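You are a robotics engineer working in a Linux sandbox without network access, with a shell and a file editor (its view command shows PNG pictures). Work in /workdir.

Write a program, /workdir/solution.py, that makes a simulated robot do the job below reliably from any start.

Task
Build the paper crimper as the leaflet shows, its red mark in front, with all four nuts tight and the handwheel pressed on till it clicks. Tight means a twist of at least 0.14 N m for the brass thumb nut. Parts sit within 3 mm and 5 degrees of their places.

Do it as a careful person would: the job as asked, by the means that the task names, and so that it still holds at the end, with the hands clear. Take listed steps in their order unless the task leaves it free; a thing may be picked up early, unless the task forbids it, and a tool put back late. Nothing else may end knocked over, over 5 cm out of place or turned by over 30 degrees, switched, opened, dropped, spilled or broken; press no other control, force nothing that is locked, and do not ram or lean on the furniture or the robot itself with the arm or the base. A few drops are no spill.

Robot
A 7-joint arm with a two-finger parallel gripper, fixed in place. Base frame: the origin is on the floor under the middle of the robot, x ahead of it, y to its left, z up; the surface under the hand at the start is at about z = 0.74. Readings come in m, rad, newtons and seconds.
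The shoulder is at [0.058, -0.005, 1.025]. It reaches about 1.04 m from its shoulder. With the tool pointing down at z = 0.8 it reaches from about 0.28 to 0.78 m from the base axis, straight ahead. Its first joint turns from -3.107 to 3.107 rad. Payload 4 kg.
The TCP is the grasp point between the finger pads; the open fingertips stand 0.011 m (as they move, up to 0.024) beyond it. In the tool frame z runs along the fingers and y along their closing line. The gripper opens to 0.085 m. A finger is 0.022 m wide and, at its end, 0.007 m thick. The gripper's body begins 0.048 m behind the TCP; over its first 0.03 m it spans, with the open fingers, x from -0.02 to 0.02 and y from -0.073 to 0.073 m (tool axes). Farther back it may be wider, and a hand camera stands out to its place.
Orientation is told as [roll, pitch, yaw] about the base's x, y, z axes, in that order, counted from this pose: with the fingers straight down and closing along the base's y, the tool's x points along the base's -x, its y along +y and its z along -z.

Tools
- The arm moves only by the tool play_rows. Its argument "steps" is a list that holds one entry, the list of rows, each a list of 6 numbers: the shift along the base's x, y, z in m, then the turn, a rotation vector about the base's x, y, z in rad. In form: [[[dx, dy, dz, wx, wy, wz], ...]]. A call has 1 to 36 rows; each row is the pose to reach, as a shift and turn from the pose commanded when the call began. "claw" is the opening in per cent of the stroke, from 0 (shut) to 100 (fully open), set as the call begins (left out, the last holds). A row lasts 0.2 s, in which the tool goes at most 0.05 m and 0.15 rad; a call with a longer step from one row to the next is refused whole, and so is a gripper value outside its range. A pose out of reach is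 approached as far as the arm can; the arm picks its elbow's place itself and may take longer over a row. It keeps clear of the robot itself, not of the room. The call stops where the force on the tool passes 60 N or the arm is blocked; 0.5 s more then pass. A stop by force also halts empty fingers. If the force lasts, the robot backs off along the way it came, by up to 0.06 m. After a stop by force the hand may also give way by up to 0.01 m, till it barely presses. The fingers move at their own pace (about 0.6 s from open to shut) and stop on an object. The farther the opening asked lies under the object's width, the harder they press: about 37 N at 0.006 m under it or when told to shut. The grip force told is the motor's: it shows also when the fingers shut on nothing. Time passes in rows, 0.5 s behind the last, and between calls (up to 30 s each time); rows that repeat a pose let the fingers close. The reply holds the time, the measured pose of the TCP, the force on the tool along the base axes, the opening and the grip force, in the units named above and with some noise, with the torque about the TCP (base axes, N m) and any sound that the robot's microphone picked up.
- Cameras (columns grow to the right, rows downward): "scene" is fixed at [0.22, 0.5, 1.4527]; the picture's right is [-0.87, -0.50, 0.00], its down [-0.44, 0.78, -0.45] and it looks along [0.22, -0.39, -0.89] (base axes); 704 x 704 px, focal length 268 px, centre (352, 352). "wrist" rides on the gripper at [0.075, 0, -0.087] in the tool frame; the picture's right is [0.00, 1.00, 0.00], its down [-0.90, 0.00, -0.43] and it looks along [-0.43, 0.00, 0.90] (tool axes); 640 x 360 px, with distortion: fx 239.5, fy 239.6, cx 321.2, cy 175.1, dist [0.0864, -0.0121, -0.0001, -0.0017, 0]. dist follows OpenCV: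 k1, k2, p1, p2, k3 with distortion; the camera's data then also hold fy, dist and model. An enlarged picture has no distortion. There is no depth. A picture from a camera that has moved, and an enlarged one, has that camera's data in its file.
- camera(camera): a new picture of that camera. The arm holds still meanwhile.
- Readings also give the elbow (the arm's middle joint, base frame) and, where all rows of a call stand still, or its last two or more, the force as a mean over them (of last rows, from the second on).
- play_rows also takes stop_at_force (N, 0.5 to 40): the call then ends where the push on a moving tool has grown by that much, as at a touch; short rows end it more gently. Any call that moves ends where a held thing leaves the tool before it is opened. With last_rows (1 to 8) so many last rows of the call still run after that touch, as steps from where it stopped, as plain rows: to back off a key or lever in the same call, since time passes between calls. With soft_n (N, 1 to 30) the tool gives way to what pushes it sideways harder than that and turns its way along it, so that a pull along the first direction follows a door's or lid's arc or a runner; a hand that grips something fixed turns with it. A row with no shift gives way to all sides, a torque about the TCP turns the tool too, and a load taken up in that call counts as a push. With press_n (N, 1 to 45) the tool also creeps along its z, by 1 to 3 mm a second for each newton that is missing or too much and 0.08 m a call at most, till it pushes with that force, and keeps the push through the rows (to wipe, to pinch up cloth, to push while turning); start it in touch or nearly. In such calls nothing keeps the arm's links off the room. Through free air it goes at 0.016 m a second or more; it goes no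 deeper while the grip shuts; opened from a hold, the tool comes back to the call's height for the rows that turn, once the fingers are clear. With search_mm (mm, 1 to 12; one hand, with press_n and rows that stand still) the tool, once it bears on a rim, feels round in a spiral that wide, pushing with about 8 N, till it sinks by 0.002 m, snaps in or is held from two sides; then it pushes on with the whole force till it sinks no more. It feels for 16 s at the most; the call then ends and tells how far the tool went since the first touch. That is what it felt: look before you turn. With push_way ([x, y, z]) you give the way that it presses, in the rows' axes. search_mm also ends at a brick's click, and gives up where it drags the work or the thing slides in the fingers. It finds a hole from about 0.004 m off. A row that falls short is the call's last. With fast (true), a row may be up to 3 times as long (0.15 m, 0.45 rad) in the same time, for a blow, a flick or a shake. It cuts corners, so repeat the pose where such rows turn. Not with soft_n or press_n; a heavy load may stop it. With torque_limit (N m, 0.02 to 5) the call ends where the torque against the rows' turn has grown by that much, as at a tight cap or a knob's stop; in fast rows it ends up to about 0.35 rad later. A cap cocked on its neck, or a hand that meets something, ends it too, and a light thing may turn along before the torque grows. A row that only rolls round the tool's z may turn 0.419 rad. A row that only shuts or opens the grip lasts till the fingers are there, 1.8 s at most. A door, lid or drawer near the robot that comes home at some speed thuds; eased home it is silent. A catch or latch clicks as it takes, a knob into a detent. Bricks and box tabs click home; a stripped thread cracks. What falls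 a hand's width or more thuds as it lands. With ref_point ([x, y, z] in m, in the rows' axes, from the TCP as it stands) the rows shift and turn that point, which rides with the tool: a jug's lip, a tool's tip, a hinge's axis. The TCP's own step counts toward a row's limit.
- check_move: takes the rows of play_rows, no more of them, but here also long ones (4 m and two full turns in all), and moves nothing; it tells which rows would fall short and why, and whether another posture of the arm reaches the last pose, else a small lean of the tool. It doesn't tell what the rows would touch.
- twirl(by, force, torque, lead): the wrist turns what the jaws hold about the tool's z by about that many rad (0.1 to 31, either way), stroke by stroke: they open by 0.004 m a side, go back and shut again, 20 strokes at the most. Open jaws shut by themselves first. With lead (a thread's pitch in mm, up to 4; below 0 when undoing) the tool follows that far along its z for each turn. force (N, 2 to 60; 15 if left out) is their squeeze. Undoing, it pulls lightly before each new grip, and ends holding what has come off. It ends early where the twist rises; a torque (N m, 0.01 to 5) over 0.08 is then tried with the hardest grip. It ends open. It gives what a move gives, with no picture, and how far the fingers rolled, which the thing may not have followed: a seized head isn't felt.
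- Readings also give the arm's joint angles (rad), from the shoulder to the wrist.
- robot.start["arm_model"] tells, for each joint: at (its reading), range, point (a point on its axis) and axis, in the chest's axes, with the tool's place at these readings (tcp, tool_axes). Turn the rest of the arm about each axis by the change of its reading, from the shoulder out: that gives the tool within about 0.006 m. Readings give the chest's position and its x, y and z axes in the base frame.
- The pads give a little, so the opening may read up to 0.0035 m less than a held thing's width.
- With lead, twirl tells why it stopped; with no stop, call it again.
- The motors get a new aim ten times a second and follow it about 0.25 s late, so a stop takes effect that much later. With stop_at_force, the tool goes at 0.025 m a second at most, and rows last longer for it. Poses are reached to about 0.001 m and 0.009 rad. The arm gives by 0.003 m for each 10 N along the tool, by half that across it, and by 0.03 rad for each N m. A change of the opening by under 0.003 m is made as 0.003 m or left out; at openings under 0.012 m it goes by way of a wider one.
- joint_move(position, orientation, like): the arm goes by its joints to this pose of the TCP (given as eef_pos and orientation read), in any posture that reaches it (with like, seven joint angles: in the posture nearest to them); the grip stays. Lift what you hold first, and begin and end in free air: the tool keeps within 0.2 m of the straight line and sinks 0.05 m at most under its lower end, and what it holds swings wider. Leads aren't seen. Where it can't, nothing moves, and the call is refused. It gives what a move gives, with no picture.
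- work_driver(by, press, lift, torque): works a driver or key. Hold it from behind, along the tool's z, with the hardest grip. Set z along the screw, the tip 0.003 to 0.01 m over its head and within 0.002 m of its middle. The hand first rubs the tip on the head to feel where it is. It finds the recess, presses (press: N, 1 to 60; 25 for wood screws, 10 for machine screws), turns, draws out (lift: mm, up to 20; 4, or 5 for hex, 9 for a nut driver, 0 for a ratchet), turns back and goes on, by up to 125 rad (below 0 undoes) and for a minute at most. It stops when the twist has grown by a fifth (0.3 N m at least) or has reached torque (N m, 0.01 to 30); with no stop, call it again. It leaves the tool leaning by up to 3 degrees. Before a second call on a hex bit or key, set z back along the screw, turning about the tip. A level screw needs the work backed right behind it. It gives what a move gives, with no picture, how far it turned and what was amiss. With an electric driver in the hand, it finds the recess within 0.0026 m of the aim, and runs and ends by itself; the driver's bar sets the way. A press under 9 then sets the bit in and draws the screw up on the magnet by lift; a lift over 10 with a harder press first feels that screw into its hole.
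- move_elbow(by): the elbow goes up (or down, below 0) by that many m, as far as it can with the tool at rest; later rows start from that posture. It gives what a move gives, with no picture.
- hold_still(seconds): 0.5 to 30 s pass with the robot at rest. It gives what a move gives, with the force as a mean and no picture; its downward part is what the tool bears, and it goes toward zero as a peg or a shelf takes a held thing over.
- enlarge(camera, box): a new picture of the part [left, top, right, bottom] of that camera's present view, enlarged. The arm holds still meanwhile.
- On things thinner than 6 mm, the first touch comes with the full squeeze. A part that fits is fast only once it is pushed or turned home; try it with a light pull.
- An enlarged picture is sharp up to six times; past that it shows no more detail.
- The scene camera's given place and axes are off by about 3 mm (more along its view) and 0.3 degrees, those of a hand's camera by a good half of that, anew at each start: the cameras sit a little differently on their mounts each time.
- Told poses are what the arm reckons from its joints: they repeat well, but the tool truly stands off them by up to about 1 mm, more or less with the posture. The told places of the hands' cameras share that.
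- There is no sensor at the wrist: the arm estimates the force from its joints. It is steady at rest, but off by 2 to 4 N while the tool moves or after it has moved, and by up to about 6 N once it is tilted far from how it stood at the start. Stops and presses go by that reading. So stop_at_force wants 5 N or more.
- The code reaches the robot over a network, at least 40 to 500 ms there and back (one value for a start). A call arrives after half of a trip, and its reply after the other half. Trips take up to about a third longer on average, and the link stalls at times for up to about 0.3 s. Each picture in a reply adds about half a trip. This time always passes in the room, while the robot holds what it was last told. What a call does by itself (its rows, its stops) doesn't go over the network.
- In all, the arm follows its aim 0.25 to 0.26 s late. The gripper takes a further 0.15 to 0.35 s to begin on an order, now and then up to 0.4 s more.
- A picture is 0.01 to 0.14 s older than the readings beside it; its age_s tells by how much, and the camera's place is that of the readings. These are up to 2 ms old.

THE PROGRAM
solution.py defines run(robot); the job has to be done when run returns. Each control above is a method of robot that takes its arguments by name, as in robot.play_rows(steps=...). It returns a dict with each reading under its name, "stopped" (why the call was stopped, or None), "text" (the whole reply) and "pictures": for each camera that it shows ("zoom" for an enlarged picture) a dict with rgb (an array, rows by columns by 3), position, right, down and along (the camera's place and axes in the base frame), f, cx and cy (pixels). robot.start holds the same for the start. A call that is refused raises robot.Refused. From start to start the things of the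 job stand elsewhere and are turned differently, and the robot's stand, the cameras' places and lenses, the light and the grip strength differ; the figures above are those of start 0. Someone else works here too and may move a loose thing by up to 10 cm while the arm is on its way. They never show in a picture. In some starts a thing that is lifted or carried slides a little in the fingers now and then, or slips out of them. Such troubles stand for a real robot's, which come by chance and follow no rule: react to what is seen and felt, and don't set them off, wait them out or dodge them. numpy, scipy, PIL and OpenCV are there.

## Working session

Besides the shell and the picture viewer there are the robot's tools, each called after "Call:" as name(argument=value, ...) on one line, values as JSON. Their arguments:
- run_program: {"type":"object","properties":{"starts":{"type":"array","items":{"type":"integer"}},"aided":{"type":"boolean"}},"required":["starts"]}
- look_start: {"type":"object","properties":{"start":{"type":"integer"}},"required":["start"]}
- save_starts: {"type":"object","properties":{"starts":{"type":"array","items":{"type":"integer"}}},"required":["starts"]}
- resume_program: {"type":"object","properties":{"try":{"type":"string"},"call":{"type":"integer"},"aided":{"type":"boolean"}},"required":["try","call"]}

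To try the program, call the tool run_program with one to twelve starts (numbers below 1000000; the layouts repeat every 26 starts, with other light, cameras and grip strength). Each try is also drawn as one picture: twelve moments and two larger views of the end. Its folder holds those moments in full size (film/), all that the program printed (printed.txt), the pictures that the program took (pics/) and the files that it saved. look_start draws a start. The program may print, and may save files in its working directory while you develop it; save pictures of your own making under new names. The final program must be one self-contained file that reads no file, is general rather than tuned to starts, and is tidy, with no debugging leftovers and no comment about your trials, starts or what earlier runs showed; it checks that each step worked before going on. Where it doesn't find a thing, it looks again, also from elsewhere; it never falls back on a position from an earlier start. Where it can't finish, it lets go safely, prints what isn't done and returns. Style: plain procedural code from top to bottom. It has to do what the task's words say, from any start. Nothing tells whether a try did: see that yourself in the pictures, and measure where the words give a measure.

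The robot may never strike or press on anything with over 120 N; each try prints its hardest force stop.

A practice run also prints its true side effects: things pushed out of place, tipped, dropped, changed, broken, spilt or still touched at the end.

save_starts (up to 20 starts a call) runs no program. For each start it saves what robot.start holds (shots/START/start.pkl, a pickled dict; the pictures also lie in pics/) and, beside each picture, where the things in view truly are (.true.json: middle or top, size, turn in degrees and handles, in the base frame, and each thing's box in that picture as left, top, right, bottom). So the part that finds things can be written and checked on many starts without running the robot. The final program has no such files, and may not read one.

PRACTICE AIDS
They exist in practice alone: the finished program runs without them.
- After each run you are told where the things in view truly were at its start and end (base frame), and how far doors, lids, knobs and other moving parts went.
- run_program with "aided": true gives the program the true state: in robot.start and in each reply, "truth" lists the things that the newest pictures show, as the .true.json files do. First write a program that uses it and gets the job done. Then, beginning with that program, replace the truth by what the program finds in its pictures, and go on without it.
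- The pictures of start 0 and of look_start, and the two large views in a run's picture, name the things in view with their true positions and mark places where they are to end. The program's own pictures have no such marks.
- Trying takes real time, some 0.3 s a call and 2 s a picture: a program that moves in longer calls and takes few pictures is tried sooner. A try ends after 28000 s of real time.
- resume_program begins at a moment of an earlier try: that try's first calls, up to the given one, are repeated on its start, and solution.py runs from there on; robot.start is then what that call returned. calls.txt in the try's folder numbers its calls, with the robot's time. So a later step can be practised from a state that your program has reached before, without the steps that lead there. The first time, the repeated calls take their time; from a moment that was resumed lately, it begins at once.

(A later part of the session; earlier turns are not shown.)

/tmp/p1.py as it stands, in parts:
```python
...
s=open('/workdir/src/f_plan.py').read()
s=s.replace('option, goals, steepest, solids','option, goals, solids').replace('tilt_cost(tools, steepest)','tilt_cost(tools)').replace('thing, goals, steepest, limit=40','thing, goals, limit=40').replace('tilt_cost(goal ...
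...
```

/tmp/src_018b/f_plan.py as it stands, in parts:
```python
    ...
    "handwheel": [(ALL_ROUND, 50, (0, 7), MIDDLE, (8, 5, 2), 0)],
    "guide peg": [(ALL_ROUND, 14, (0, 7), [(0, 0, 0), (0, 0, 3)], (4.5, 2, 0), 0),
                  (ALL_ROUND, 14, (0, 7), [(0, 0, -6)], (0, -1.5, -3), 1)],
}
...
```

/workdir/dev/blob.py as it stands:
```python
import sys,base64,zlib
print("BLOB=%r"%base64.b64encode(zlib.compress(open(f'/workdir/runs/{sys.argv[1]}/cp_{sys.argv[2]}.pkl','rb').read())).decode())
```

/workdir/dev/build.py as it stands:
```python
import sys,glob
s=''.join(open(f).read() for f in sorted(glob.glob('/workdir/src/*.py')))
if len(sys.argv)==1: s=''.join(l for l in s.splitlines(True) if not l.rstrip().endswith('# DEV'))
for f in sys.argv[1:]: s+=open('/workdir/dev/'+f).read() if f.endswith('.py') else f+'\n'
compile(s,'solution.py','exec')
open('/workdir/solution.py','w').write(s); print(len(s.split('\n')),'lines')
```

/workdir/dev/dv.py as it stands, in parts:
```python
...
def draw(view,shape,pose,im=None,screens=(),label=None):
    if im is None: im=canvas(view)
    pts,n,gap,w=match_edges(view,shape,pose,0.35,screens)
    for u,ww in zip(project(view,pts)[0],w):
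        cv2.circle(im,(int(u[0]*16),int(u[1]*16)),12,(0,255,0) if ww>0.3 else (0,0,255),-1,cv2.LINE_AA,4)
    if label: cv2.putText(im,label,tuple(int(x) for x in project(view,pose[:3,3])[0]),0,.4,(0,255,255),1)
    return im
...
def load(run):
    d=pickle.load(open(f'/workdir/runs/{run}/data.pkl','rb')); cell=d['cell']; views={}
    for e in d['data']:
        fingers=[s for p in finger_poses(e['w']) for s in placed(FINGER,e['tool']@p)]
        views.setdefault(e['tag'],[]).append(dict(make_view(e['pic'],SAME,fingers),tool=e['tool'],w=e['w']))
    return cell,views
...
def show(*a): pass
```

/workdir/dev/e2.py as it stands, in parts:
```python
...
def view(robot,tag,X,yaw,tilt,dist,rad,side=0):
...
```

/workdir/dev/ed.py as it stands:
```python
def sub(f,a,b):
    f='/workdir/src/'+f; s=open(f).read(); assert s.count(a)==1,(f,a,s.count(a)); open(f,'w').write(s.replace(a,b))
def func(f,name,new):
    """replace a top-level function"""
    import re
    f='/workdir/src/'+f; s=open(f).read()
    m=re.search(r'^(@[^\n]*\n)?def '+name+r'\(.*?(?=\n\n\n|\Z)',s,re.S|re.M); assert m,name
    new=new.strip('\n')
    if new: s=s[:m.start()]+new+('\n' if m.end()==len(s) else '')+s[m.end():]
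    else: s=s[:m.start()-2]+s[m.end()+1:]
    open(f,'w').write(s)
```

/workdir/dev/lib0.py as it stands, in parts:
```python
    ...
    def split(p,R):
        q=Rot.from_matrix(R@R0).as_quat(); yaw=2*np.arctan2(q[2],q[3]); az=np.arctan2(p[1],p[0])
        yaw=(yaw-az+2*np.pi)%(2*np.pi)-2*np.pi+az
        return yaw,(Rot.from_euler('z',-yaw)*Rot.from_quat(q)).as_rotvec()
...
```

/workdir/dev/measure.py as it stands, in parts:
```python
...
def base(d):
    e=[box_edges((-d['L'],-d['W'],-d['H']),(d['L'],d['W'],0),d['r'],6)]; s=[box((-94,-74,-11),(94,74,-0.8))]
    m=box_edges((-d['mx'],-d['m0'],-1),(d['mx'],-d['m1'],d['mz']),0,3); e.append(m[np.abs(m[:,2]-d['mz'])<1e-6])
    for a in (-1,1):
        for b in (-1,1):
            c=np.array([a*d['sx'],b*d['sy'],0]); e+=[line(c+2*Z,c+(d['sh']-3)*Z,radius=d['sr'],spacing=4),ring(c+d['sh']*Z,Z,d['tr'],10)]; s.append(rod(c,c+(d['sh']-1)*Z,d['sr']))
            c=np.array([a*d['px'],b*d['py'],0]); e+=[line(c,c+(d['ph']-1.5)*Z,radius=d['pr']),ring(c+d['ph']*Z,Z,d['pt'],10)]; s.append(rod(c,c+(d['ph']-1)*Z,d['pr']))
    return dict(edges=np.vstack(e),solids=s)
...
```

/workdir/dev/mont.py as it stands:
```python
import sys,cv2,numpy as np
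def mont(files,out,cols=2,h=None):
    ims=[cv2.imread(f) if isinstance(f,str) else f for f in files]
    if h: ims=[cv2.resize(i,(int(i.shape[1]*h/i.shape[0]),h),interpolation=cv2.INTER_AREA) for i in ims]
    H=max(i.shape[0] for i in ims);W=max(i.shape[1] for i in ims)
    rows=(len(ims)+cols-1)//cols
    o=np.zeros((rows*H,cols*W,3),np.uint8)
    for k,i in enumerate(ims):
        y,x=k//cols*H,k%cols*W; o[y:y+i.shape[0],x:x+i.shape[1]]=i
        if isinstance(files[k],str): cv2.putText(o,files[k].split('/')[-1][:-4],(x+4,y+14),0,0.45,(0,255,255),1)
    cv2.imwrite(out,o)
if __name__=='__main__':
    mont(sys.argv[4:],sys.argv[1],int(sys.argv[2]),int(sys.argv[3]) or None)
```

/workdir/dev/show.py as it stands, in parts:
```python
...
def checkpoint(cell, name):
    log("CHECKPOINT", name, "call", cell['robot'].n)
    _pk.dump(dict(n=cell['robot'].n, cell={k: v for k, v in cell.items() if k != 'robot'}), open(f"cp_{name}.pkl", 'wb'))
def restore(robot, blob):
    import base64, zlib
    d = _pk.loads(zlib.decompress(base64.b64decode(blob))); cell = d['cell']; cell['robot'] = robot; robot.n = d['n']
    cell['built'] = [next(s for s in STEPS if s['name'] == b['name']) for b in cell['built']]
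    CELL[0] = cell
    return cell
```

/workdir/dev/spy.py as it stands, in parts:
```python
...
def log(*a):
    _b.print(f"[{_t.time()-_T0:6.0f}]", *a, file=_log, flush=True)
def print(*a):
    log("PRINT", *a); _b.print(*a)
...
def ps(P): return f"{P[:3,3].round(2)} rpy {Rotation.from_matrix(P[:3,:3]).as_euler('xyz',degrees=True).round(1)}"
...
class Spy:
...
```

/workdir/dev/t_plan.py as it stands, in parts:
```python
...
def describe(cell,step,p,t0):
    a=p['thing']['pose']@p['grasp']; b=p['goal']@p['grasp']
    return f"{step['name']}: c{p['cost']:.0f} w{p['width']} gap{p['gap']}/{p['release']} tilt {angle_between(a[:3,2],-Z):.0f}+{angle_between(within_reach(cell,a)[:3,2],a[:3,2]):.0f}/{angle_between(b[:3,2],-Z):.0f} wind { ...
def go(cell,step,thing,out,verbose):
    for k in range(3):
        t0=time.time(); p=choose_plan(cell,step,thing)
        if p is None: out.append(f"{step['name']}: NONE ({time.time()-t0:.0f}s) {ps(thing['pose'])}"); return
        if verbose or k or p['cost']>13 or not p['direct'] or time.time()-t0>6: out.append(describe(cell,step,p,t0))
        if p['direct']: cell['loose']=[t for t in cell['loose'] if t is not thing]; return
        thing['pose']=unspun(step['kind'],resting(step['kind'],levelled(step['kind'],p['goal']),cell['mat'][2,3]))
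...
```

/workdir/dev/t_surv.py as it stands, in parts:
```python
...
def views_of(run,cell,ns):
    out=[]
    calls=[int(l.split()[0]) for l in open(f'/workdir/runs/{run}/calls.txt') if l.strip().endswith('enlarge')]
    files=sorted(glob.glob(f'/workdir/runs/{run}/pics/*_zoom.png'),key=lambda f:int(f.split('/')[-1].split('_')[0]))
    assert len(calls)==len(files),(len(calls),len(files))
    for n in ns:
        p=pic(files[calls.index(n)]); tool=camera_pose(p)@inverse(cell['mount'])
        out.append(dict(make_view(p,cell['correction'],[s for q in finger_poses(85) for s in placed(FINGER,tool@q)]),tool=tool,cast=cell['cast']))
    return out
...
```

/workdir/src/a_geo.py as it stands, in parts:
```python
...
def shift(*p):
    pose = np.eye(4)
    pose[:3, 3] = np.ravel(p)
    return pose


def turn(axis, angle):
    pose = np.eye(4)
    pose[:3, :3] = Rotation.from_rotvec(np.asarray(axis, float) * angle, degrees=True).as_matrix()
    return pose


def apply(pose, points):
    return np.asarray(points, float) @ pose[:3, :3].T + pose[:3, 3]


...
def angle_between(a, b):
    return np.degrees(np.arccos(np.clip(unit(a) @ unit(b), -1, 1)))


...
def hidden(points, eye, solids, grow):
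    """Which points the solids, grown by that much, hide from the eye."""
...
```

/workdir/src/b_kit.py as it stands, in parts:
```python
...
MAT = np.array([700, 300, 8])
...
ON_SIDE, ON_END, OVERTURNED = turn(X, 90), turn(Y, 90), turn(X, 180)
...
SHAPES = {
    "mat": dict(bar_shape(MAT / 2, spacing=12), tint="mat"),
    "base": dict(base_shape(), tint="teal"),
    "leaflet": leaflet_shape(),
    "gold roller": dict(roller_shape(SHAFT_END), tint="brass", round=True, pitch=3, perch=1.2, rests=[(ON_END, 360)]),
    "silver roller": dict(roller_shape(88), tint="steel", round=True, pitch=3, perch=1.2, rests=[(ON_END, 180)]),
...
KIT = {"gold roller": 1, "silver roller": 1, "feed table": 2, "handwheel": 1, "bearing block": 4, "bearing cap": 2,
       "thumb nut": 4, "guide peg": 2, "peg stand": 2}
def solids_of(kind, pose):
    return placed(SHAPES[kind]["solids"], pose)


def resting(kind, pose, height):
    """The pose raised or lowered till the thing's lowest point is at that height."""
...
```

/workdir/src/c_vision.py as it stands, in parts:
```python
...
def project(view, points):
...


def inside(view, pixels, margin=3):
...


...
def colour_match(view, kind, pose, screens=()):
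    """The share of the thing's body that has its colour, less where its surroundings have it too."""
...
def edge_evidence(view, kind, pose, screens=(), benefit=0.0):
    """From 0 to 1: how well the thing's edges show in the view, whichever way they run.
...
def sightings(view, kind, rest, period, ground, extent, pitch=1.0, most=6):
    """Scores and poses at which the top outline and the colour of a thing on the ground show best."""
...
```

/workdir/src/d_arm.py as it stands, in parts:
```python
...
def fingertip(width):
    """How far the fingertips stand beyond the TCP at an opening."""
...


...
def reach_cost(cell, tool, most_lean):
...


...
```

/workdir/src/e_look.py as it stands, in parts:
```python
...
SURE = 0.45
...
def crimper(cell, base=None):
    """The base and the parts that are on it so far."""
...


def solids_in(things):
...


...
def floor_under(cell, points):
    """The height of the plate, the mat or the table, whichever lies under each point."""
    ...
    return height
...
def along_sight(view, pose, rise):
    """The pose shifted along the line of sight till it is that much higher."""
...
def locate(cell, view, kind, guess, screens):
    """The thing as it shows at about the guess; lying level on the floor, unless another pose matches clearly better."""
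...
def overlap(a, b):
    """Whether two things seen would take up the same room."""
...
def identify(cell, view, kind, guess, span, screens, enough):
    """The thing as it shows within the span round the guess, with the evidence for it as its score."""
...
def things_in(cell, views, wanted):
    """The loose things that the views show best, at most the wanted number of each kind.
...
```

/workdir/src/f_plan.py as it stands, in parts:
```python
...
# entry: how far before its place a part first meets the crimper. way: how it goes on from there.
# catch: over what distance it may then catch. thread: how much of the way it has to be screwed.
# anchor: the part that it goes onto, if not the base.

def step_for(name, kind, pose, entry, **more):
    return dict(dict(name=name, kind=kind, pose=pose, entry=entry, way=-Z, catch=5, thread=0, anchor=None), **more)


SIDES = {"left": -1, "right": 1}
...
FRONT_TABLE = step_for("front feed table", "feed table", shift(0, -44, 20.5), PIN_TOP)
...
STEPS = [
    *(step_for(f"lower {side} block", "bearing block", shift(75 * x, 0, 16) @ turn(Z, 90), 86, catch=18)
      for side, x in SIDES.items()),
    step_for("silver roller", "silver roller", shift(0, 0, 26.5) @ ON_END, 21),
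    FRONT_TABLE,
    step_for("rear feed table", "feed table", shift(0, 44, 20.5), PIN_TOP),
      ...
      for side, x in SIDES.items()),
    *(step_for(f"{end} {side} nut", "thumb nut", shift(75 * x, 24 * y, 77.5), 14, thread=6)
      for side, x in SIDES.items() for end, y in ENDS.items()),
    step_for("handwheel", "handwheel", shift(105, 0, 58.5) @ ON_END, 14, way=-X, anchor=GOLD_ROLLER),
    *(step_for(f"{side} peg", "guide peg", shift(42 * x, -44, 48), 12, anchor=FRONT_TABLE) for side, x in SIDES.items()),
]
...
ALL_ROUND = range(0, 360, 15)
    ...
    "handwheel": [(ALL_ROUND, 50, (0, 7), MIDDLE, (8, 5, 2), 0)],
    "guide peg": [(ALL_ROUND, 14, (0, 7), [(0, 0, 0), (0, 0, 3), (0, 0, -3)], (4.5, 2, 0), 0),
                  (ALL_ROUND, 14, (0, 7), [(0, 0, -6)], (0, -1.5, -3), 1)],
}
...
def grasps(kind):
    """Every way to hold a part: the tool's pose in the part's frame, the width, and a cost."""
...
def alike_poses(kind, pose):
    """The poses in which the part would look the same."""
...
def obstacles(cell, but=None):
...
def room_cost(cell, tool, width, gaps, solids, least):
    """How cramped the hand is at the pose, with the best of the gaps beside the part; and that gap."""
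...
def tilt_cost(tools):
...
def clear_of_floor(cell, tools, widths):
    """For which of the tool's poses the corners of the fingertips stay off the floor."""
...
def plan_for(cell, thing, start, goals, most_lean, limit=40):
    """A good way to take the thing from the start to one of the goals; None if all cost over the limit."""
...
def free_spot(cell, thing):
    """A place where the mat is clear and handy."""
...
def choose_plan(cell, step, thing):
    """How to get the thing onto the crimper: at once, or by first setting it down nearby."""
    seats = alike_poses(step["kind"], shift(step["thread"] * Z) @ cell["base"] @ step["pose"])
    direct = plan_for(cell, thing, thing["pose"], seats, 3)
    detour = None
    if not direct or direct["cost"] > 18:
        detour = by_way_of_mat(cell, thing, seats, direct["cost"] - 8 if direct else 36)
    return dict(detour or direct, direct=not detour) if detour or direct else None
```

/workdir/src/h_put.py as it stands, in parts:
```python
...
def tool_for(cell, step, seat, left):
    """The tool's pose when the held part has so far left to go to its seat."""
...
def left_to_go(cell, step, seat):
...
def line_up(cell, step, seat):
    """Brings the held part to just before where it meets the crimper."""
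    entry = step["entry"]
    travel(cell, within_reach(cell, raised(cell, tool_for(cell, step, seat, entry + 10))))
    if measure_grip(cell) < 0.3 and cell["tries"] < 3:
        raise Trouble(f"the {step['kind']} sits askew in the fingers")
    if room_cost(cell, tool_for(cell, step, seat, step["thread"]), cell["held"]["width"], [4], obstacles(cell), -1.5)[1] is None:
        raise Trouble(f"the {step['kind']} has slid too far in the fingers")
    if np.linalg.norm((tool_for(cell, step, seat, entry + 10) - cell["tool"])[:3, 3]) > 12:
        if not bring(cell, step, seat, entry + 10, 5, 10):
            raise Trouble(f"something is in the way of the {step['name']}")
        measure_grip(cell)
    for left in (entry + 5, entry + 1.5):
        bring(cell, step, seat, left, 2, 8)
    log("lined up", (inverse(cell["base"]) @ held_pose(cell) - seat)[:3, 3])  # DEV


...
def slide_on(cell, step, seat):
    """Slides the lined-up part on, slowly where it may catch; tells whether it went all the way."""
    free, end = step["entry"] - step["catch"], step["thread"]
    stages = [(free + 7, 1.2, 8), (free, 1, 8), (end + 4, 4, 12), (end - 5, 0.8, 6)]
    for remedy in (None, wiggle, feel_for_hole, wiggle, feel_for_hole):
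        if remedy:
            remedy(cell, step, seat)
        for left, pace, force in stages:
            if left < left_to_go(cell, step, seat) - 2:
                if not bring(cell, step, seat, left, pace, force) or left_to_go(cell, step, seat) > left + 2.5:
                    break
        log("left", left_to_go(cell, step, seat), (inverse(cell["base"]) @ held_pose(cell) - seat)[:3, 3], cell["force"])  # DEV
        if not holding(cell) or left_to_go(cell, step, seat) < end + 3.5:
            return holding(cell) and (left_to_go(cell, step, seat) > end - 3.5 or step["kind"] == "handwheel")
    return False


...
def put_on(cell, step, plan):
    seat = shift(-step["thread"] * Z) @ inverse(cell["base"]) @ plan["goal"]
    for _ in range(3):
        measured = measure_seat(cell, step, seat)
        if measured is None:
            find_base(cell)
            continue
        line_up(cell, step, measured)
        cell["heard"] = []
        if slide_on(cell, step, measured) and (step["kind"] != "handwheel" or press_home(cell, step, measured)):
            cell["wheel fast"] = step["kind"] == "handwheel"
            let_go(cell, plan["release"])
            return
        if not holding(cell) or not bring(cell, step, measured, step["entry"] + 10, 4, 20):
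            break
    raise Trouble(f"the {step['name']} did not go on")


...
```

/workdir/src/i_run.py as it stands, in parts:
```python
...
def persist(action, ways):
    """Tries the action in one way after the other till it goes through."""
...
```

```bash
cd /workdir && cat > /tmp/t2.py <<'EOF'
exec(open('/workdir/dev/t_plan.py').read().split("if __name__")[0])
cell=pickle.load(open('/workdir/runs/020_start20/cp_16.pkl','rb'))['cell']; cell['built']=STEPS[:16]
thing=dict(kind='guide peg',pose=shift(314.9,150.4,746.1)@OVERTURNED,score=.6)
cell['loose']=[t for t in cell['loose'] if t['kind']!='guide peg']+[thing]
kind='guide peg'; spot=shift(free_spot(cell,thing)); height=cell['mat'][2,3]; print(spot[:3,3],height)
step=STEPS[16]; seats=alike_poses(kind,cell['base']@step['pose'])
for angle in range(0,360,60):
    lying=resting(kind,spot@turn(Z,angle)@ON_END,height)
    t0=time.time(); p=plan_for(cell,thing,thing['pose'],alike_poses(kind,shift(4*Z)@lying),14,50); t1=time.time()
    q=plan_for(cell,thing,lying,seats,3,50)
    print(angle,p and describe(cell,step,dict(p,direct=False),t0),'|',q and describe(cell,step,dict(q,direct=True,thing=dict(pose=lying)),t1))
EOF
python3 /tmp/t2.py
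```

```text
[105.14 529.14 753.26] 747.2580596884244
0 right peg: c19 w14 gap14/8 tilt 40+0/50 wind -36/-112 tip -5 SETDOWN up=0 (18s) | None
60 None | None
120 None | None
180 right peg: c19 w14 gap14/8 tilt 40+0/50 wind -36/119 tip -5 SETDOWN up=0 (16s) | None
240 None | None
300 None | None
```

```bash
cd /workdir && cat > /tmp/t3.py <<'EOF'
exec(open('/workdir/dev/t_plan.py').read().split("if __name__")[0])
cell=pickle.load(open('/workdir/runs/020_start20/cp_16.pkl','rb'))['cell']; cell['built']=STEPS[:16]
thing=dict(kind='guide peg',pose=shift(314.9,150.4,746.1)@OVERTURNED,score=.6)
cell['loose']=[t for t in cell['loose'] if t['kind']!='guide peg']+[thing]
kind='guide peg'; spot=shift(free_spot(cell,thing)); height=cell['mat'][2,3]
step=STEPS[16]; seats=alike_poses(kind,cell['base']@step['pose'])
lying=resting(kind,spot@turn(Z,0)@ON_END,height)
opts=grasps(kind); tools=np.array([o['grasp'] for o in opts]); widths=np.array([o['width'] for o in opts])
ok=clear_of_floor(cell,lying@tools,widths)&np.isfinite(tilt_cost(lying@tools))&np.isfinite(tilt_cost(seats[0]@tools))
sol=obstacles(cell,thing)
for i in np.flatnonzero(ok):
    a=lying@tools[i]; b=seats[0]@tools[i]
    rc=room_cost(cell,a,14,(14,7),sol,1.0)
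    if np.isfinite(rc[0]) and np.isfinite(reach_cost(cell,a,3)):
        res=[(round(reach_cost(cell,s@tools[i],3),1),round(room_cost(cell,s@tools[i],14,(8,4),sol,0.2)[0],1)) for s in seats]
        print(round(angle_between(a[:3,2],-Z)),round(angle_between(b[:3,2],-Z)),apply(tools[i],fingertip(14)*Z).round(1),round(opts[i]['cost'],1),round(rc[0],1),''.join('o' if np.isfinite(r+s) else 'R' if np.isinf(r) and np.isfinite(s) else 'c' if np.isfinite(r) else '.' for r,s in res))
EOF
python3 /tmp/t3.py | head -60
```

```text
30 60 [ 0.  0. -3.] 2.4 1.0 cccccc...cccccc........c
30 60 [ 0.  0. -3.] 2.4 1.0 ccc........cccc........c
30 60 [ 0.  0. -6.] 3.2 1.0 cccccc...cccccc........c
30 60 [ 0.  0. -6.] 3.2 1.0 ccc........cccc........c
35 55 [-1.2 -0.  -5.1] 3.2 1.0 cccccc..cccccccc.......c
30 60 [-1.3 -0.  -5.2] 4.0 1.0 ccccc....cccccc........c
30 60 [-1.3  0.  -5.2] 4.0 1.0 ccc........cccc........c
35 55 [-1.2  0.  -5.1] 3.2 1.2 cccc......cccccc.......c
45 45 [-2.1 -0.  -3.9] 2.9 1.0 ccccccc.ccccccccc....ccc
40 50 [-2.3 -0.  -4.1] 3.2 1.0 cccccc..cccccccc......cc
35 55 [-2.5 -0.  -4.3] 4.1 1.0 cccccc...ccccccc.......c
35 55 [-2.5  0.  -4.3] 4.1 1.1 cccc......cccccc.......c
```

```bash
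cd /workdir && cat > /tmp/p.py <<'EOF'
import sys; sys.path.insert(0,'dev')
from ed import *
sub('f_plan.py','''# catch: over what distance it may then catch. thread: how much of the way it has to be screwed.
# anchor: the part that it goes onto, if not the base.
''','''# catch: over what distance it may then catch. thread: how much of the way it has to be screwed.
# short: how far from its place it may be let go. anchor: the part that it goes onto, if not the base.
''')
sub('f_plan.py','catch=5, thread=0, anchor=None)','catch=5, thread=0, short=0, anchor=None)')
sub('f_plan.py','14, thread=6)','14, thread=6, short=6)')
sub('f_plan.py','''12, anchor=FRONT_TABLE) for side, x in SIDES.items()),''','''12, short=5.5, anchor=FRONT_TABLE)
      for side, x in SIDES.items()),''')
sub('f_plan.py','''shift(step["thread"] * Z) @ cell["base"]''','''shift(step["short"] * Z) @ cell["base"]''')
sub('f_plan.py','''[(0, 0, 0), (0, 0, 3), (0, 0, -3)], (4.5, 2, 0), 0),
                  (ALL_ROUND, 14, (0, 7), [(0, 0, -6)], (0, -1.5, -3), 1)],''','''[(0, 0, 0), (0, 0, 3)], (4.5, 2, 0), 0),
                  (ALL_ROUND, 14, (0, 7), [(0, 0, -3), (0, 0, -6)], (2, 0, -1.5, -3), 1)],''')
sub('h_put.py','''seat = shift(-step["thread"] * Z) @ inverse''','''seat = shift(-step["short"] * Z) @ inverse''')
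sub('h_put.py','''tool_for(cell, step, seat, step["thread"]), cell["held"]''','''tool_for(cell, step, seat, step["short"]), cell["held"]''')
sub('h_put.py','''left_to_go(cell, step, seat) < end + 3.5:''','''left_to_go(cell, step, seat) < step["short"] + 3.5:''')
EOF
python3 /tmp/p.py; python3 /tmp/t2.py; sed -i 's/seats=alike_poses(kind,cell/seats=alike_poses(kind,shift(5.5*Z)@cell/' /tmp/t2.py /tmp/t3.py;  python3 /tmp/t2.py; python3 /tmp/t.py
```

```text
[105.14 529.14 753.26] 747.2580596884244
0 right peg: c20 w14 gap14/8 tilt 30+0/60 wind -40/-115 tip -4 SETDOWN up=0 (18s) | None
60 None | None
120 None | None
180 right peg: c20 w14 gap14/8 tilt 40+0/50 wind -36/119 tip -5 SETDOWN up=0 (20s) | None
240 None | None
300 None | None
[105.14 529.14 753.26] 747.2580596884244
0 right peg: c20 w14 gap14/8 tilt 30+0/60 wind -40/-115 tip -4 SETDOWN up=0 (21s) | right peg: c21 w14 gap14/8 tilt 45+0/45 wind 117/83 tip 53  (20s)
60 None | right peg: c24 w14 gap14/8 tilt 35+0/55 wind -19/-101 tip 51  (7s)
120 None | right peg: c24 w14 gap14/8 tilt 35+0/55 wind 26/-101 tip 51  (10s)
180 right peg: c20 w14 gap14/8 tilt 40+0/50 wind -36/119 tip -5 SETDOWN up=0 (16s) | right peg: c21 w14 gap14/8 tilt 45+0/45 wind 70/-97 tip 53  (16s)
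240 None | right peg: c23 w14 gap14/8 tilt 45+0/45 wind 137/-97 tip 53  (11s)
300 None | right peg: c24 w14 gap14/8 tilt 45+0/45 wind -124/-97 tip 53  (12s)
right peg: c20 w14 gap14/8 tilt 30+0/60 wind -40/-115 tip -4 SETDOWN up=0 (27s)
right peg: c19 w14 gap14/8 tilt 45+0/45 wind 117/70 tip 0 SETDOWN up=1 (22s)
right peg: c4 w14 gap14/8 tilt 0+0/0 wind 49/-54 tip 49  (1s)
```

```bash
cd /workdir && cat > dev/cont.py <<'EOF'
def run(robot):
    robot=Spy(robot)
    cell=restore(robot,BLOB); cell.setdefault('phantoms',[]); cell.setdefault('tries',0)
    if 'PRE' in globals(): PRE(cell)
    try:
        for step in STEPS[len(cell['built']):globals().get('UPTO',17)]:
            checkpoint(cell, len(cell["built"])); log("=====", step["name"])
            persist(functools.partial(attempt, cell, step), range(globals().get('FIRST',0) if step is STEPS[globals().get('AT',0)] else 0,globals().get('TRIES',4)))
            cell["built"].append(step)
        print("done")
    except Trouble as trouble:
        print("Stopped", trouble)
    except Exception:
        log(_tb.format_exc()); print(_tb.format_exc()[-300:])
EOF
grep CHECKPOINT runs/020_start20/log.txt | tail -9; python3 dev/build.py spy.py show.py "$(python3 dev/blob.py 020_start20 16)" cont.py
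```

```text
[  3090] CHECKPOINT 15 call 447
[  3139] CHECKPOINT 16 call 473
[  3145] CHECKPOINT 16t475 call 475
[  3213] CHECKPOINT 16t498 call 498
[  3282] CHECKPOINT 16t521 call 521
[  3361] CHECKPOINT 16t544 call 544
[  3439] CHECKPOINT 16t567 call 567
[  3511] CHECKPOINT 16t590 call 590
[  3597] CHECKPOINT 16t613 call 613
1793 lines
```

Call:
resume_program(try="020_start20", call=473)

```text
start 20: the program ran to its end; ended at 1948 s after 101 calls; force stops 0; side effects: none; picture: runs/021_start20/film.png
truly, at the start (base frame, m): crimper base middle [0.359, 0.459, 0.798], turned -45.0 degrees; bearing block middle [0.173, 0.598, 0.764], turned -124.0 degrees; bearing block middle [0.289, 0.595, 0.764], turned 177.0 degrees; bearing block middle [0.232, 0.69, 0.764], turned -99.0 degrees; bearing block middle [0.173, 0.739, 0.764], turned 127.0 degrees; silver fluted roller middle [0.271, 0.37, 0.765], turned 45.0 degrees; gold fluted roller middle [0.231, 0.32, 0.765], turned 45.0 degrees; feed table middle [0.07, 0.663, 0.768], turned -9.0 degrees; paper guide peg middle [0.315, 0.151, 0.753], turned -135.0 degrees; bearing cap middle [0.649, 0.324, 0.744], turned -135.0 degrees; feed table middle [0.162, 0.49, 0.768], turned -136.0 degrees; paper guide peg middle [0.413, 0.299, 0.761], turned 88.0 degrees; bearing cap middle [0.48, 0.365, 0.752], turned -88.0 degrees; brass thumb nut middle [0.565, 0.312, 0.753], turned -45.0 degrees; brass thumb nut middle [0.601, 0.276, 0.753], turned -45.0 degrees; brass thumb nut middle [0.523, 0.269, 0.753], turned -45.0 degrees
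truly, at the end (base frame, m): crimper base middle [0.36, 0.46, 0.798], turned -45.0 degrees; bearing block middle [0.306, 0.513, 0.81], turned 135.0 degrees; bearing block middle [0.413, 0.407, 0.81], turned 135.0 degrees; bearing block middle [0.306, 0.513, 0.778], turned -45.0 degrees; bearing block middle [0.413, 0.407, 0.778], turned 135.0 degrees; silver fluted roller middle [0.36, 0.459, 0.788], turned 45.0 degrees; gold fluted roller middle [0.367, 0.452, 0.82], turned 45.0 degrees; feed table middle [0.39, 0.491, 0.782], turned -45.0 degrees; paper guide peg middle [0.315, 0.151, 0.753], turned -135.0 degrees; bearing cap middle [0.306, 0.513, 0.83], turned -45.0 degrees; feed table middle [0.328, 0.429, 0.782], turned -45.0 degrees; paper guide peg middle [0.298, 0.458, 0.804], turned 94.0 degrees; bearing cap middle [0.413, 0.407, 0.83], turned -45.0 degrees; brass thumb nut middle [0.323, 0.53, 0.839], turned -72.0 degrees; brass thumb nut middle [0.289, 0.496, 0.839], turned -26.0 degrees; brass thumb nut middle [0.396, 0.39, 0.839], turned -71.0 degrees
TROUBLE 16 the guide peg is not where it was
TROUBLE 16 no guide peg was found that the hand can take
TROUBLE 16 no guide peg was found that the hand can take
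TROUBLE 16 no guide peg was found that the hand can take
Stopped no guide peg was found that the hand can take
```

```bash
cd /workdir && grep -E "v[0-9]+ |plan|TROUBLE|guide peg" runs/021_start20/log.txt | cut -c1-200 | head -20; cat dev/m.sh
```

```text
[  3077] v001 look [('guide peg', '[469.1  589.64 746.06] rpy [-180.    -0.   -57.4]')] 0.09 moved [-10.51  -7.82 -12.41]
[  3077] PRINT TROUBLE 16 the guide peg is not where it was
[  3101] v002 refind [('base', '[359.68 460.28 761.94] rpy [  0.    0.  -44.9]')] 0.31 change [ 0.01 -0.01 -0.14  0.   -0.   -0.  ]
[  3101] v003 refind [('base', '[359.68 460.28 761.94] rpy [  0.    0.  -44.9]')] 0.31 change [ 0.01 -0.01 -0.14  0.   -0.   -0.  ]
[  3113] v004 check [('guide peg', '[358.37 399.44 809.94] rpy [ -0.    0.  -44.9]')] 0.00 left 0.0 off [-0.04 -0.02  0.01  0.01  0.02  0.  ] [ 0.  -0.1 -0.1 -0.1 -0.1]
[  3118] v005 check [('guide peg', '[358.37 399.44 809.94] rpy [ -0.    0.  -44.9]')] 0.00 left 0.0 off [-0.04 -0.02  0.01  0.01  0.02  0.  ] [ 0.  -0.1 -0.1 -0.1 -0.1]
[  3122] v006 check [('guide peg', '[358.37 399.44 809.94] rpy [ -0.    0.  -44.9]')] 0.00 left 0.0 off [-0.04 -0.02  0.01  0.01  0.02  0.  ] [ 0.  -0.1 -0.1 -0.1 -0.1]
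[  3185] PRINT TROUBLE 16 no guide peg was found that the hand can take
[  3226] v007 refind [('base', '[359.78 460.12 761.79] rpy [  0.    0.  -44.9]')] 0.30 change [ 0.1  -0.16 -0.14  0.   -0.   -0.  ]
[  3226] v008 refind [('base', '[359.78 460.12 761.79] rpy [  0.    0.  -44.9]')] 0.30 change [ 0.1  -0.16 -0.14  0.   -0.   -0.  ]
[  3238] v009 check [('guide peg', '[358.47 399.35 809.77] rpy [  0.    0.  -44.9]')] 0.00 left -0.0 off [ 0.01  0.04 -0.02  0.01 -0.    0.  ] [ 0.  -0.1 -0.1 -0.1 -0.1]
[  3242] v010 check [('guide peg', '[358.47 399.35 809.77] rpy [  0.    0.  -44.9]')] 0.00 left -0.0 off [ 0.01  0.04 -0.02  0.01 -0.    0.  ] [ 0.  -0.1 -0.1 -0.1 -0.1]
[  3247] v011 check [('guide peg', '[358.47 399.35 809.77] rpy [  0.    0.  -44.9]')] 0.00 left -0.0 off [ 0.01  0.04 -0.02  0.01 -0.    0.  ] [ 0.  -0.1 -0.1 -0.1 -0.1]
[  3298] PRINT TROUBLE 16 no guide peg was found that the hand can take
[  3335] v012 refind [('base', '[359.69 460.18 761.66] rpy [  0.    0.  -44.9]')] 0.31 change [-0.09  0.06 -0.13  0.   -0.    0.  ]
[  3335] v013 refind [('base', '[359.69 460.18 761.66] rpy [  0.    0.  -44.9]')] 0.31 change [-0.09  0.06 -0.13  0.   -0.    0.  ]
[  3348] v014 check [('guide peg', '[358.42 399.36 809.66] rpy [  0.    0.  -44.9]')] 0.00 left -0.0 off [ 0.    0.01 -0.    0.01 -0.01 -0.  ] [ 0.  -0.1 -0.1 -0.1 -0.1]
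[  3352] v015 check [('guide peg', '[358.42 399.36 809.66] rpy [  0.    0.  -44.9]')] 0.00 left -0.0 off [ 0.    0.01 -0.    0.01 -0.01 -0.  ] [ 0.  -0.1 -0.1 -0.1 -0.1]
[  3356] v016 check [('guide peg', '[358.42 399.36 809.66] rpy [  0.    0.  -44.9]')] 0.00 left -0.0 off [ 0.    0.01 -0.    0.01 -0.01 -0.  ] [ 0.  -0.1 -0.1 -0.1 -0.1]
[  3409] PRINT TROUBLE 16 no guide peg was found that the hand can take
#!/bin/bash
# m.sh run cols height n1 n2 ...
r=$1; c=$2; h=$3; shift 3; f=""
for n in "$@"; do f="$f $(ls /workdir/runs/$r/v$(printf %03d $n)_*.jpg 2>/dev/null)"; done
rm -f /tmp/a.png; python3 /workdir/dev/mont.py /tmp/a.png $c $h $f
```

```bash
cd /workdir && grep -E "enlarge" runs/021_start20/log.txt | cut -c1-100 | head -20; head -3 runs/021_start20/calls.txt; wc -l runs/021_start20/calls.txt; ls runs/021_start20/pics | head -8;  ls runs/021_start20/pics | wc -l; ls runs/021_start20/*.pkl | grep cp
```

```text
[  3076] #475 enlarge {'camera': 'wrist', 'box': [267, 104, 374, 165]} [('zoom', (358, 640, 3), 1420
[  3080] #477 enlarge {'camera': 'wrist', 'box': [138, 0, 502, 205]} [('zoom', (358, 640, 3), 433.2)
[  3083] #479 enlarge {'camera': 'wrist', 'box': [138, 0, 502, 205]} [('zoom', (358, 640, 3), 433.2)
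[  3113] #480 enlarge {'camera': 'wrist', 'box': [257, 122, 364, 182]} [('zoom', (358, 640, 3), 1437
[  3118] #482 enlarge {'camera': 'wrist', 'box': [267, 76, 374, 137]} [('zoom', (358, 640, 3), 1435.
[  3122] #484 enlarge {'camera': 'wrist', 'box': [267, 74, 374, 135]} [('zoom', (358, 640, 3), 1437.
[  3126] #486 enlarge {'camera': 'wrist', 'box': [138, 0, 502, 205]} [('zoom', (358, 640, 3), 433.2)
[  3130] #488 enlarge {'camera': 'wrist', 'box': [138, 0, 502, 205]} [('zoom', (358, 640, 3), 433.2)
[  3133] #490 enlarge {'camera': 'wrist', 'box': [138, 0, 502, 205]} [('zoom', (358, 640, 3), 433.2)
[  3136] #492 enlarge {'camera': 'wrist', 'box': [138, 0, 502, 205]} [('zoom', (358, 640, 3), 433.2)
[  3140] #494 enlarge {'camera': 'wrist', 'box': [138, 0, 502, 205]} [('zoom', (358, 640, 3), 433.2)
[  3143] #496 enlarge {'camera': 'wrist', 'box': [138, 0, 502, 205]} [('zoom', (358, 640, 3), 433.2)
[  3156] #498 enlarge {'camera': 'wrist', 'box': [138, 0, 502, 205]} [('zoom', (358, 640, 3), 433.2)
[  3159] #500 enlarge {'camera': 'wrist', 'box': [138, 0, 502, 205]} [('zoom', (358, 640, 3), 433.2)
[  3162] #502 enlarge {'camera': 'wrist', 'box': [138, 0, 502, 205]} [('zoom', (358, 640, 3), 433.2)
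[  3166] #504 enlarge {'camera': 'wrist', 'box': [138, 0, 502, 205]} [('zoom', (358, 640, 3), 433.2)
[  3169] #506 enlarge {'camera': 'wrist', 'box': [138, 0, 502, 205]} [('zoom', (358, 640, 3), 433.2)
[  3172] #508 enlarge {'camera': 'wrist', 'box': [138, 0, 502, 205]} [('zoom', (358, 640, 3), 433.2)
[  3195] #510 enlarge {'camera': 'wrist', 'box': [138, 0, 502, 205]} [('zoom', (358, 640, 3), 433.2)
[  3200] #512 enlarge {'camera': 'wrist', 'box': [138, 0, 502, 205]} [('zoom', (358, 640, 3), 433.2)
1 0.2 s camera
2 5.8 s play_rows
3 6.1 s enlarge
574 runs/021_start20/calls.txt
531_zoom.json
531_zoom.png
533_zoom.json
533_zoom.png
535_zoom.json
535_zoom.png
537_zoom.json
537_zoom.png
106
runs/021_start20/cp_16.pkl
runs/021_start20/cp_16t475.pkl
runs/021_start20/cp_16t508.pkl
runs/021_start20/cp_16t541.pkl
runs/021_start20/cp_16t574.pkl
```

```bash
cd /workdir && python3 - <<'EOF'
s=open('dev/t_surv.py').read()
s=s.replace("""    assert len(calls)==len(files),(len(calls),len(files))
""","""    calls=calls[-len(files):]
""")
open('dev/t_surv.py','w').write(s)
EOF
cat > /tmp/t4.py <<'EOF'
exec(open('/workdir/dev/t_surv.py').read().split("\nif __name__")[0])
run='021_start20'
cell=pickle.load(open(f'/workdir/runs/{run}/cp_16t508.pkl','rb'))['cell']; cell['built']=STEPS[:16]
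views=views_of(run,cell,[486,488,490,492,494,496,498,500,502,504,506,508])
kind='guide peg'; true=shift(315,151,746.1)@OVERTURNED; ims=[]
for i,v in enumerate(views):
    px=project(v,true[:3,3])[0]
    if not inside(v,px): continue
    print('view',i,px,'colour',colour_match(v,kind,true),'edges',edge_evidence(v,kind,true))
    for rest,period in SHAPES[kind]['rests']:
        for sc,g in sightings(v,kind,rest,period,cell['mat'],MAT[:2]/2+170,1.2):
            if np.linalg.norm(g[:2,3]-true[:2,3])<40:
                g=along_sight(v,g,floor_under(cell,g[:3,3])-cell['mat'][2,3])
                t=identify(cell,v,kind,g,10,[],0.65)
                print('   ',round(sc,2),ps(g),round(colour_match(v,kind,g),2),'->',ps(t['pose']),round(t['score'],2))
    t=locate(cell,v,kind,true,[]); print('   loc',ps(t['pose']),t['score'])
    im=draw(v,SHAPES[kind],t['pose']); x,y=px.astype(int); y=min(y,358-25); ims.append(cv2.resize(im[y-25:y+25,x-30:x+30],None,fx=7,fy=7,interpolation=cv2.INTER_CUBIC))
cv2.imwrite('/tmp/a.png',np.hstack(ims))
EOF
python3 /tmp/t4.py
```

```text
view 2 [233.41 336.03] colour 0.5763129201617815 edges 0.18783861099976318
    0.51 [322.4 154.8 758.3] rpy [ -0.   -0.  -44.7] 0.46 -> [319.6 153.6 758.5] rpy [ -6.6   3.1 -45.1] 0.54
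    0.32 [315.8 152.5 746.2] rpy [-164.2   90.   -61.3] 0.74 -> [311.6 151.  746.2] rpy [-103.8   90.     0. ] 0.36
    0.43 [317.8 153.7 746.1] rpy [180.   -0.  -44.7] 0.47 -> [314.6 152.  746.1] rpy [180.    0.  -43.2] 0.48
   loc [314.6 152.  746.1] rpy [180.    0.   -0.2] 0.4823794594626339
view 3 [536.51 334.21] colour 0.7045954665290884 edges 0.5224297990355061
    0.5 [312.1 164.4 758.3] rpy [ -0.   -0.  -44.7] 0.49 -> [314.8 150.7 746.1] rpy [-180.    -0.   -53.3] 0.57
    0.37 [314.1 155.5 746.2] rpy [-62.7  90.  -61.3] 0.55 -> [315.3 152.9 746.2] rpy [ 0.  90.   4.4] 0.3
    0.41 [313.5 155.7 746.1] rpy [180.   -0.  -44.7] 0.54 -> [314.8 150.7 746.1] rpy [-180.    -0.   -41.2] 0.57
   loc [314.8 150.7 746.1] rpy [180.  -0.   0.] 0.565883554998714
```

```bash
cd /workdir && cat >> /tmp/t4.py <<'EOF'
leaflet=solids_of('leaflet',cell['leaflet'])
for rest,period in SHAPES[kind]['rests']:
    guesses=[(score, guess, i) for i,view in enumerate(views[:6]) for score, guess in sightings(view, kind, rest, period, cell["mat"], MAT[:2] / 2 + 170, SHAPES[kind]["pitch"]) if not hidden(guess[None, :3, 3], view["camera"][:3, 3], leaflet, -3)[0]]
    print([(round(float(s),2),i,g[:2,3].round().tolist()) for s,g,i in sorted(guesses,key=lambda e:-e[0])[:12]])
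print(cell['phantoms'], [ (t['kind'],t['score']) for t in things_in(cell,views[:6],{kind:1})], [ (t['kind'],t['score']) for t in things_in(cell,views[:6],{kind:1,'peg stand':2})])
EOF
python3 /tmp/t4.py | tail -8; grep -n "^\[ *[0-9]*\]     " runs/021_start20/log.txt | head
```

```text
   loc [314.8 150.7 746.1] rpy [180.  -0.   0.] 0.565883554998714
[(0.96, 3, [302.0, 472.0]), (0.73, 1, [393.0, 409.0]), (0.67, 0, [454.0, 372.0]), (0.65, 1, [384.0, 399.0]), (0.63, 1, [404.0, 416.0]), (0.61, 0, [429.0, 343.0]), (0.6, 0, [444.0, 357.0]), (0.59, 1, [381.0, 394.0]), (0.51, 2, [326.0, 156.0]), (0.5, 3, [311.0, 169.0]), (0.49, 0, [432.0, 377.0]), (0.49, 1, [427.0, 406.0])]
[(0.69, 1, [381.0, 409.0]), (0.65, 1, [375.0, 401.0]), (0.64, 0, [448.0, 353.0]), (0.62, 0, [458.0, 370.0]), (0.62, 1, [407.0, 423.0]), (0.57, 1, [369.0, 392.0]), (0.57, 0, [435.0, 340.0]), (0.57, 0, [428.0, 335.0]), (0.54, 3, [304.0, 477.0]), (0.49, 1, [419.0, 410.0]), (0.44, 0, [432.0, 370.0]), (0.42, 1, [385.0, 385.0])]
[(0.73, 3, [304.0, 476.0]), (0.51, 1, [402.0, 420.0]), (0.51, 0, [458.0, 369.0]), (0.47, 1, [382.0, 408.0]), (0.47, 1, [372.0, 392.0]), (0.45, 0, [429.0, 337.0]), (0.44, 1, [377.0, 402.0]), (0.44, 0, [445.0, 351.0]), (0.43, 2, [321.0, 154.0]), (0.41, 3, [313.0, 161.0]), (0.4, 0, [438.0, 344.0]), (0.39, 1, [423.0, 408.0])]
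[{'kind': 'guide peg', 'pose': array([[  0.7 ,   0.71,   0.07, 479.62],
       [ -0.69,   0.7 ,  -0.19, 597.46],
       [ -0.19,   0.08,   0.98, 758.47],
       [  0.  ,   0.  ,   0.  ,   1.  ]]), 'score': np.float64(0.6225554319031329)}] [] [('peg stand', np.float64(0.5342476936139343)), ('peg stand', np.float64(0.5271165725487895))]
46:[  3185]     peg stand [377.78 202.44 757.95] rpy [ -5.7  11.  -38.3] 0.53
47:[  3185]     peg stand [342.14 236.4  759.72] rpy [-10.9 -18.9 -46.5] 0.53
88:[  3298]     peg stand [342.17 236.29 759.7 ] rpy [-10.9 -18.7 -46.3] 0.56
89:[  3298]     peg stand [377.52 202.57 757.95] rpy [ -5.5  11.3 -38.4] 0.53
130:[  3409]     peg stand [376.67 202.05 758.39] rpy [ -8.8 -10.7 -48.8] 0.52
131:[  3409]     peg stand [343.36 237.19 755.26] rpy [ -0.    0.  -38.1] 0.45
```

```bash
cd /workdir && cat > /tmp/p.py <<'EOF'
import sys; sys.path.insert(0,'dev')
from ed import *
func('e_look.py','things_in','''
def hints(cell, views, kind, rest, period, known):
    """Views and poses that may show a loose thing, best first; none where the known things or the leaflet show."""
    solids, found = solids_in(known) + solids_of("leaflet", cell["leaflet"]), []
    for view in views:
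        for score, pose in sightings(view, kind, rest, period, cell["mat"], MAT[:2] / 2 + 170, SHAPES[kind]["pitch"], 14):
            pose = along_sight(view, pose, floor_under(cell, pose[:3, 3]) - cell["mat"][2, 3])
            if not hidden(pose[None, :3, 3], view["camera"][:3, 3], solids, -1)[0]:
                found.append((score, view, pose))
    return [entry[1:] for entry in sorted(found, key=lambda entry: -entry[0])]


def things_in(cell, views, wanted):
    """The loose things that the views show best, at most the wanted number of each kind.

    One that a close look has failed to bear out before counts for less.
    """
    built, things = crimper(cell), []
    screens = solids_in(built)
    for kind, count in wanted.items():
        found = []
        for rest, period in SHAPES[kind]["rests"]:
            for view, guess in hints(cell, views, kind, rest, period, built + things)[:4 * count + 4]:
                sure = [thing for thing in found if thing["score"] > SURE]
                if any(overlap(dict(kind=kind, pose=guess), other) for other in built + things + sure):
                    continue
                if len(sure) < count and colour_match(view, kind, guess, screens) > 0.3:
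                    thing = identify(cell, view, kind, guess, 20 if "roller" in kind else 10, screens, 0.65)
                    pixels = project(view, apply(thing["pose"], SHAPES[kind]["edges"][:, :3]))[0]
                    thing["score"] *= inside(view, pixels).mean()
                    thing["score"] *= 0.5 ** any(other["kind"] == kind and overlap(thing, other) for other in cell["phantoms"])
                    rivals = [other for other in found if overlap(thing, other)]
                    if (thing["score"] > max([0.3] + [rival["score"] for rival in rivals])
                            and not any(overlap(thing, other) for other in built + things)):
                        found = [other for other in found if not overlap(thing, other)] + [thing]
            if sum(thing["score"] > SURE for thing in found) >= count:
                break
        things += sorted(found, key=lambda thing: -thing["score"])[:count]
    return things
''')
EOF
python3 /tmp/p.py; python3 dev/t_surv.py 021_start20 16t508 486 488 490 492 494 496
cat > dev/t_all.py <<'EOF'
# replay the first survey of runs, compare with what the run itself had
exec(open('/workdir/dev/t_surv.py').read().split("\nif __name__")[0])
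for run in sys.argv[1:]:
    cell=pickle.load(open(f'/workdir/runs/{run}/cp_0.pkl','rb'))['cell']; cell.setdefault('phantoms',[])
    calls=[int(l.split()[0]) for l in open(f'/workdir/runs/{run}/calls.txt') if l.strip().endswith('enlarge')]
    n0=pickle.load(open(f'/workdir/runs/{run}/cp_0.pkl','rb'))['n']
    old=pickle.load(open(f'/workdir/runs/{run}/cp_1.pkl','rb'))['cell']; cell['mat']=old['mat']
    t0=time.time(); things=things_in(cell,views_of(run,cell,[c for c in calls if c>n0][:6]),KIT)
    miss=[k for k in KIT if k!='peg stand' and sum(t['kind']==k and t['score']>.35 for t in things)!=KIT[k]]
    diff=[(o['kind'],o['pose'][:3,3].round(),round(o['score'],2)) for o in old['loose'] if o['kind']!='peg stand' and not any(t['kind']==o['kind'] and np.linalg.norm((t['pose']-o['pose'])[:3,3])<8 for t in things)]
    print(run,'missing',miss,'differs',diff,'lowest',[(t['kind'],round(float(t['score']),2)) for t in sorted(things,key=lambda t:t['score'])[:2]],round(time.time()-t0),flush=True)
EOF
(python3 dev/t_all.py 020_start{17,18,19,20,21,22} 018_start{10,11,14} > /tmp/o1 2>&1 &) ; python3 dev/t_all.py 020_start{23,24,25,4,13,15} 018_start{16,5,7,8} ; sleep 5; cat /tmp/o1
```

```text
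guide peg [319.6 153.6 758.5] rpy [ -6.6   3.1 -45.1] 0.54
peg stand [377.8 202.4 758. ] rpy [ -5.7  11.  -38.3] 0.53
peg stand [342.1 236.4 759.7] rpy [-10.9 -18.9 -46.5] 0.53
020_start23 missing [] differs [] lowest [('thumb nut', 0.45), ('thumb nut', 0.46)] 21
020_start24 missing [] differs [] lowest [('guide peg', 0.45), ('thumb nut', 0.46)] 34
020_start25 missing [] differs [] lowest [('thumb nut', 0.43), ('thumb nut', 0.52)] 28
020_start4 missing [] differs [] lowest [('thumb nut', 0.45), ('thumb nut', 0.46)] 35
020_start13 missing [] differs [] lowest [('guide peg', 0.44), ('thumb nut', 0.47)] 29
020_start15 missing [] differs [] lowest [('thumb nut', 0.47), ('thumb nut', 0.49)] 20
018_start16 missing [] differs [] lowest [('thumb nut', 0.46), ('thumb nut', 0.47)] 20
018_start5 missing [] differs [('guide peg', array([540., 147., 755.]), np.float64(0.75)), ('guide peg', array([425., 500., 755.]), np.float64(0.54))] lowest [('thumb nut', 0.45), ('thumb nut', 0.46)] 22
018_start7 missing [] differs [] lowest [('thumb nut', 0.46), ('thumb nut', 0.48)] 23
018_start8 missing [] differs [] lowest [('thumb nut', 0.38), ('peg stand', 0.46)] 29
020_start17 missing [] differs [] lowest [('guide peg', 0.45), ('thumb nut', 0.47)] 30
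020_start18 missing [] differs [] lowest [('thumb nut', 0.46), ('guide peg', 0.47)] 33
020_start19 missing [] differs [] lowest [('guide peg', 0.37), ('thumb nut', 0.44)] 33
020_start20 missing [] differs [('guide peg', array([480., 597., 758.]), np.float64(0.62))] lowest [('bearing cap', 0.47), ('thumb nut', 0.49)] 22
020_start21 missing [] differs [] lowest [('thumb nut', 0.46), ('thumb nut', 0.48)] 26
020_start22 missing [] differs [] lowest [('thumb nut', 0.46), ('thumb nut', 0.47)] 23
018_start10 missing [] differs [('guide peg', array([739., 529., 759.]), np.float64(0.64))] lowest [('guide peg', 0.43), ('peg stand', 0.47)] 27
018_start11 missing [] differs [] lowest [('thumb nut', 0.47), ('thumb nut', 0.49)] 23
018_start14 missing [] differs [('guide peg', array([483., 281., 754.]), np.float64(0.61))] lowest [('peg stand', 0.43), ('peg stand', 0.45)] 32
```

```bash
cd /workdir && python3 dev/build.py spy.py show.py "$(python3 dev/blob.py 020_start20 16)" cont.py
```

```text
1800 lines
```

Call:
resume_program(try="020_start20", call=473)

```text
start 20: the program ran to its end; ended at 1928 s after 85 calls; force stops 0; side effects: none; picture: runs/022_start20/film.png
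truly, at the start (base frame, m): crimper base middle [0.359, 0.459, 0.798], turned -45.0 degrees; bearing block middle [0.173, 0.598, 0.764], turned -124.0 degrees; bearing block middle [0.289, 0.595, 0.764], turned 177.0 degrees; bearing block middle [0.232, 0.69, 0.764], turned -99.0 degrees; bearing block middle [0.173, 0.739, 0.764], turned 127.0 degrees; silver fluted roller middle [0.271, 0.37, 0.765], turned 45.0 degrees; gold fluted roller middle [0.231, 0.32, 0.765], turned 45.0 degrees; feed table middle [0.07, 0.663, 0.768], turned -9.0 degrees; paper guide peg middle [0.315, 0.151, 0.753], turned -135.0 degrees; bearing cap middle [0.649, 0.324, 0.744], turned -135.0 degrees; feed table middle [0.162, 0.49, 0.768], turned -136.0 degrees; paper guide peg middle [0.413, 0.299, 0.761], turned 88.0 degrees; bearing cap middle [0.48, 0.365, 0.752], turned -88.0 degrees; brass thumb nut middle [0.565, 0.312, 0.753], turned -45.0 degrees; brass thumb nut middle [0.601, 0.276, 0.753], turned -45.0 degrees; brass thumb nut middle [0.523, 0.269, 0.753], turned -45.0 degrees
truly, at the end (base frame, m): crimper base middle [0.36, 0.46, 0.798], turned -45.0 degrees; bearing block middle [0.306, 0.513, 0.81], turned 135.0 degrees; bearing block middle [0.413, 0.407, 0.81], turned 135.0 degrees; bearing block middle [0.306, 0.513, 0.778], turned -45.0 degrees; bearing block middle [0.413, 0.407, 0.778], turned 135.0 degrees; silver fluted roller middle [0.36, 0.459, 0.788], turned 45.0 degrees; gold fluted roller middle [0.367, 0.452, 0.82], turned 45.0 degrees; feed table middle [0.39, 0.491, 0.782], turned -45.0 degrees; paper guide peg middle [0.358, 0.4, 0.804], turned 173.0 degrees; bearing cap middle [0.306, 0.513, 0.83], turned -45.0 degrees; feed table middle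 [0.328, 0.429, 0.782], turned -45.0 degrees; paper guide peg middle [0.298, 0.458, 0.804], turned 94.0 degrees; bearing cap middle [0.413, 0.407, 0.83], turned -45.0 degrees; brass thumb nut middle [0.323, 0.53, 0.839], turned -72.0 degrees; brass thumb nut middle [0.289, 0.496, 0.839], turned -26.0 degrees; brass thumb nut middle [0.396, 0.39, 0.839], turned -71.0 degrees
TROUBLE 16 the guide peg is not where it was
done
```

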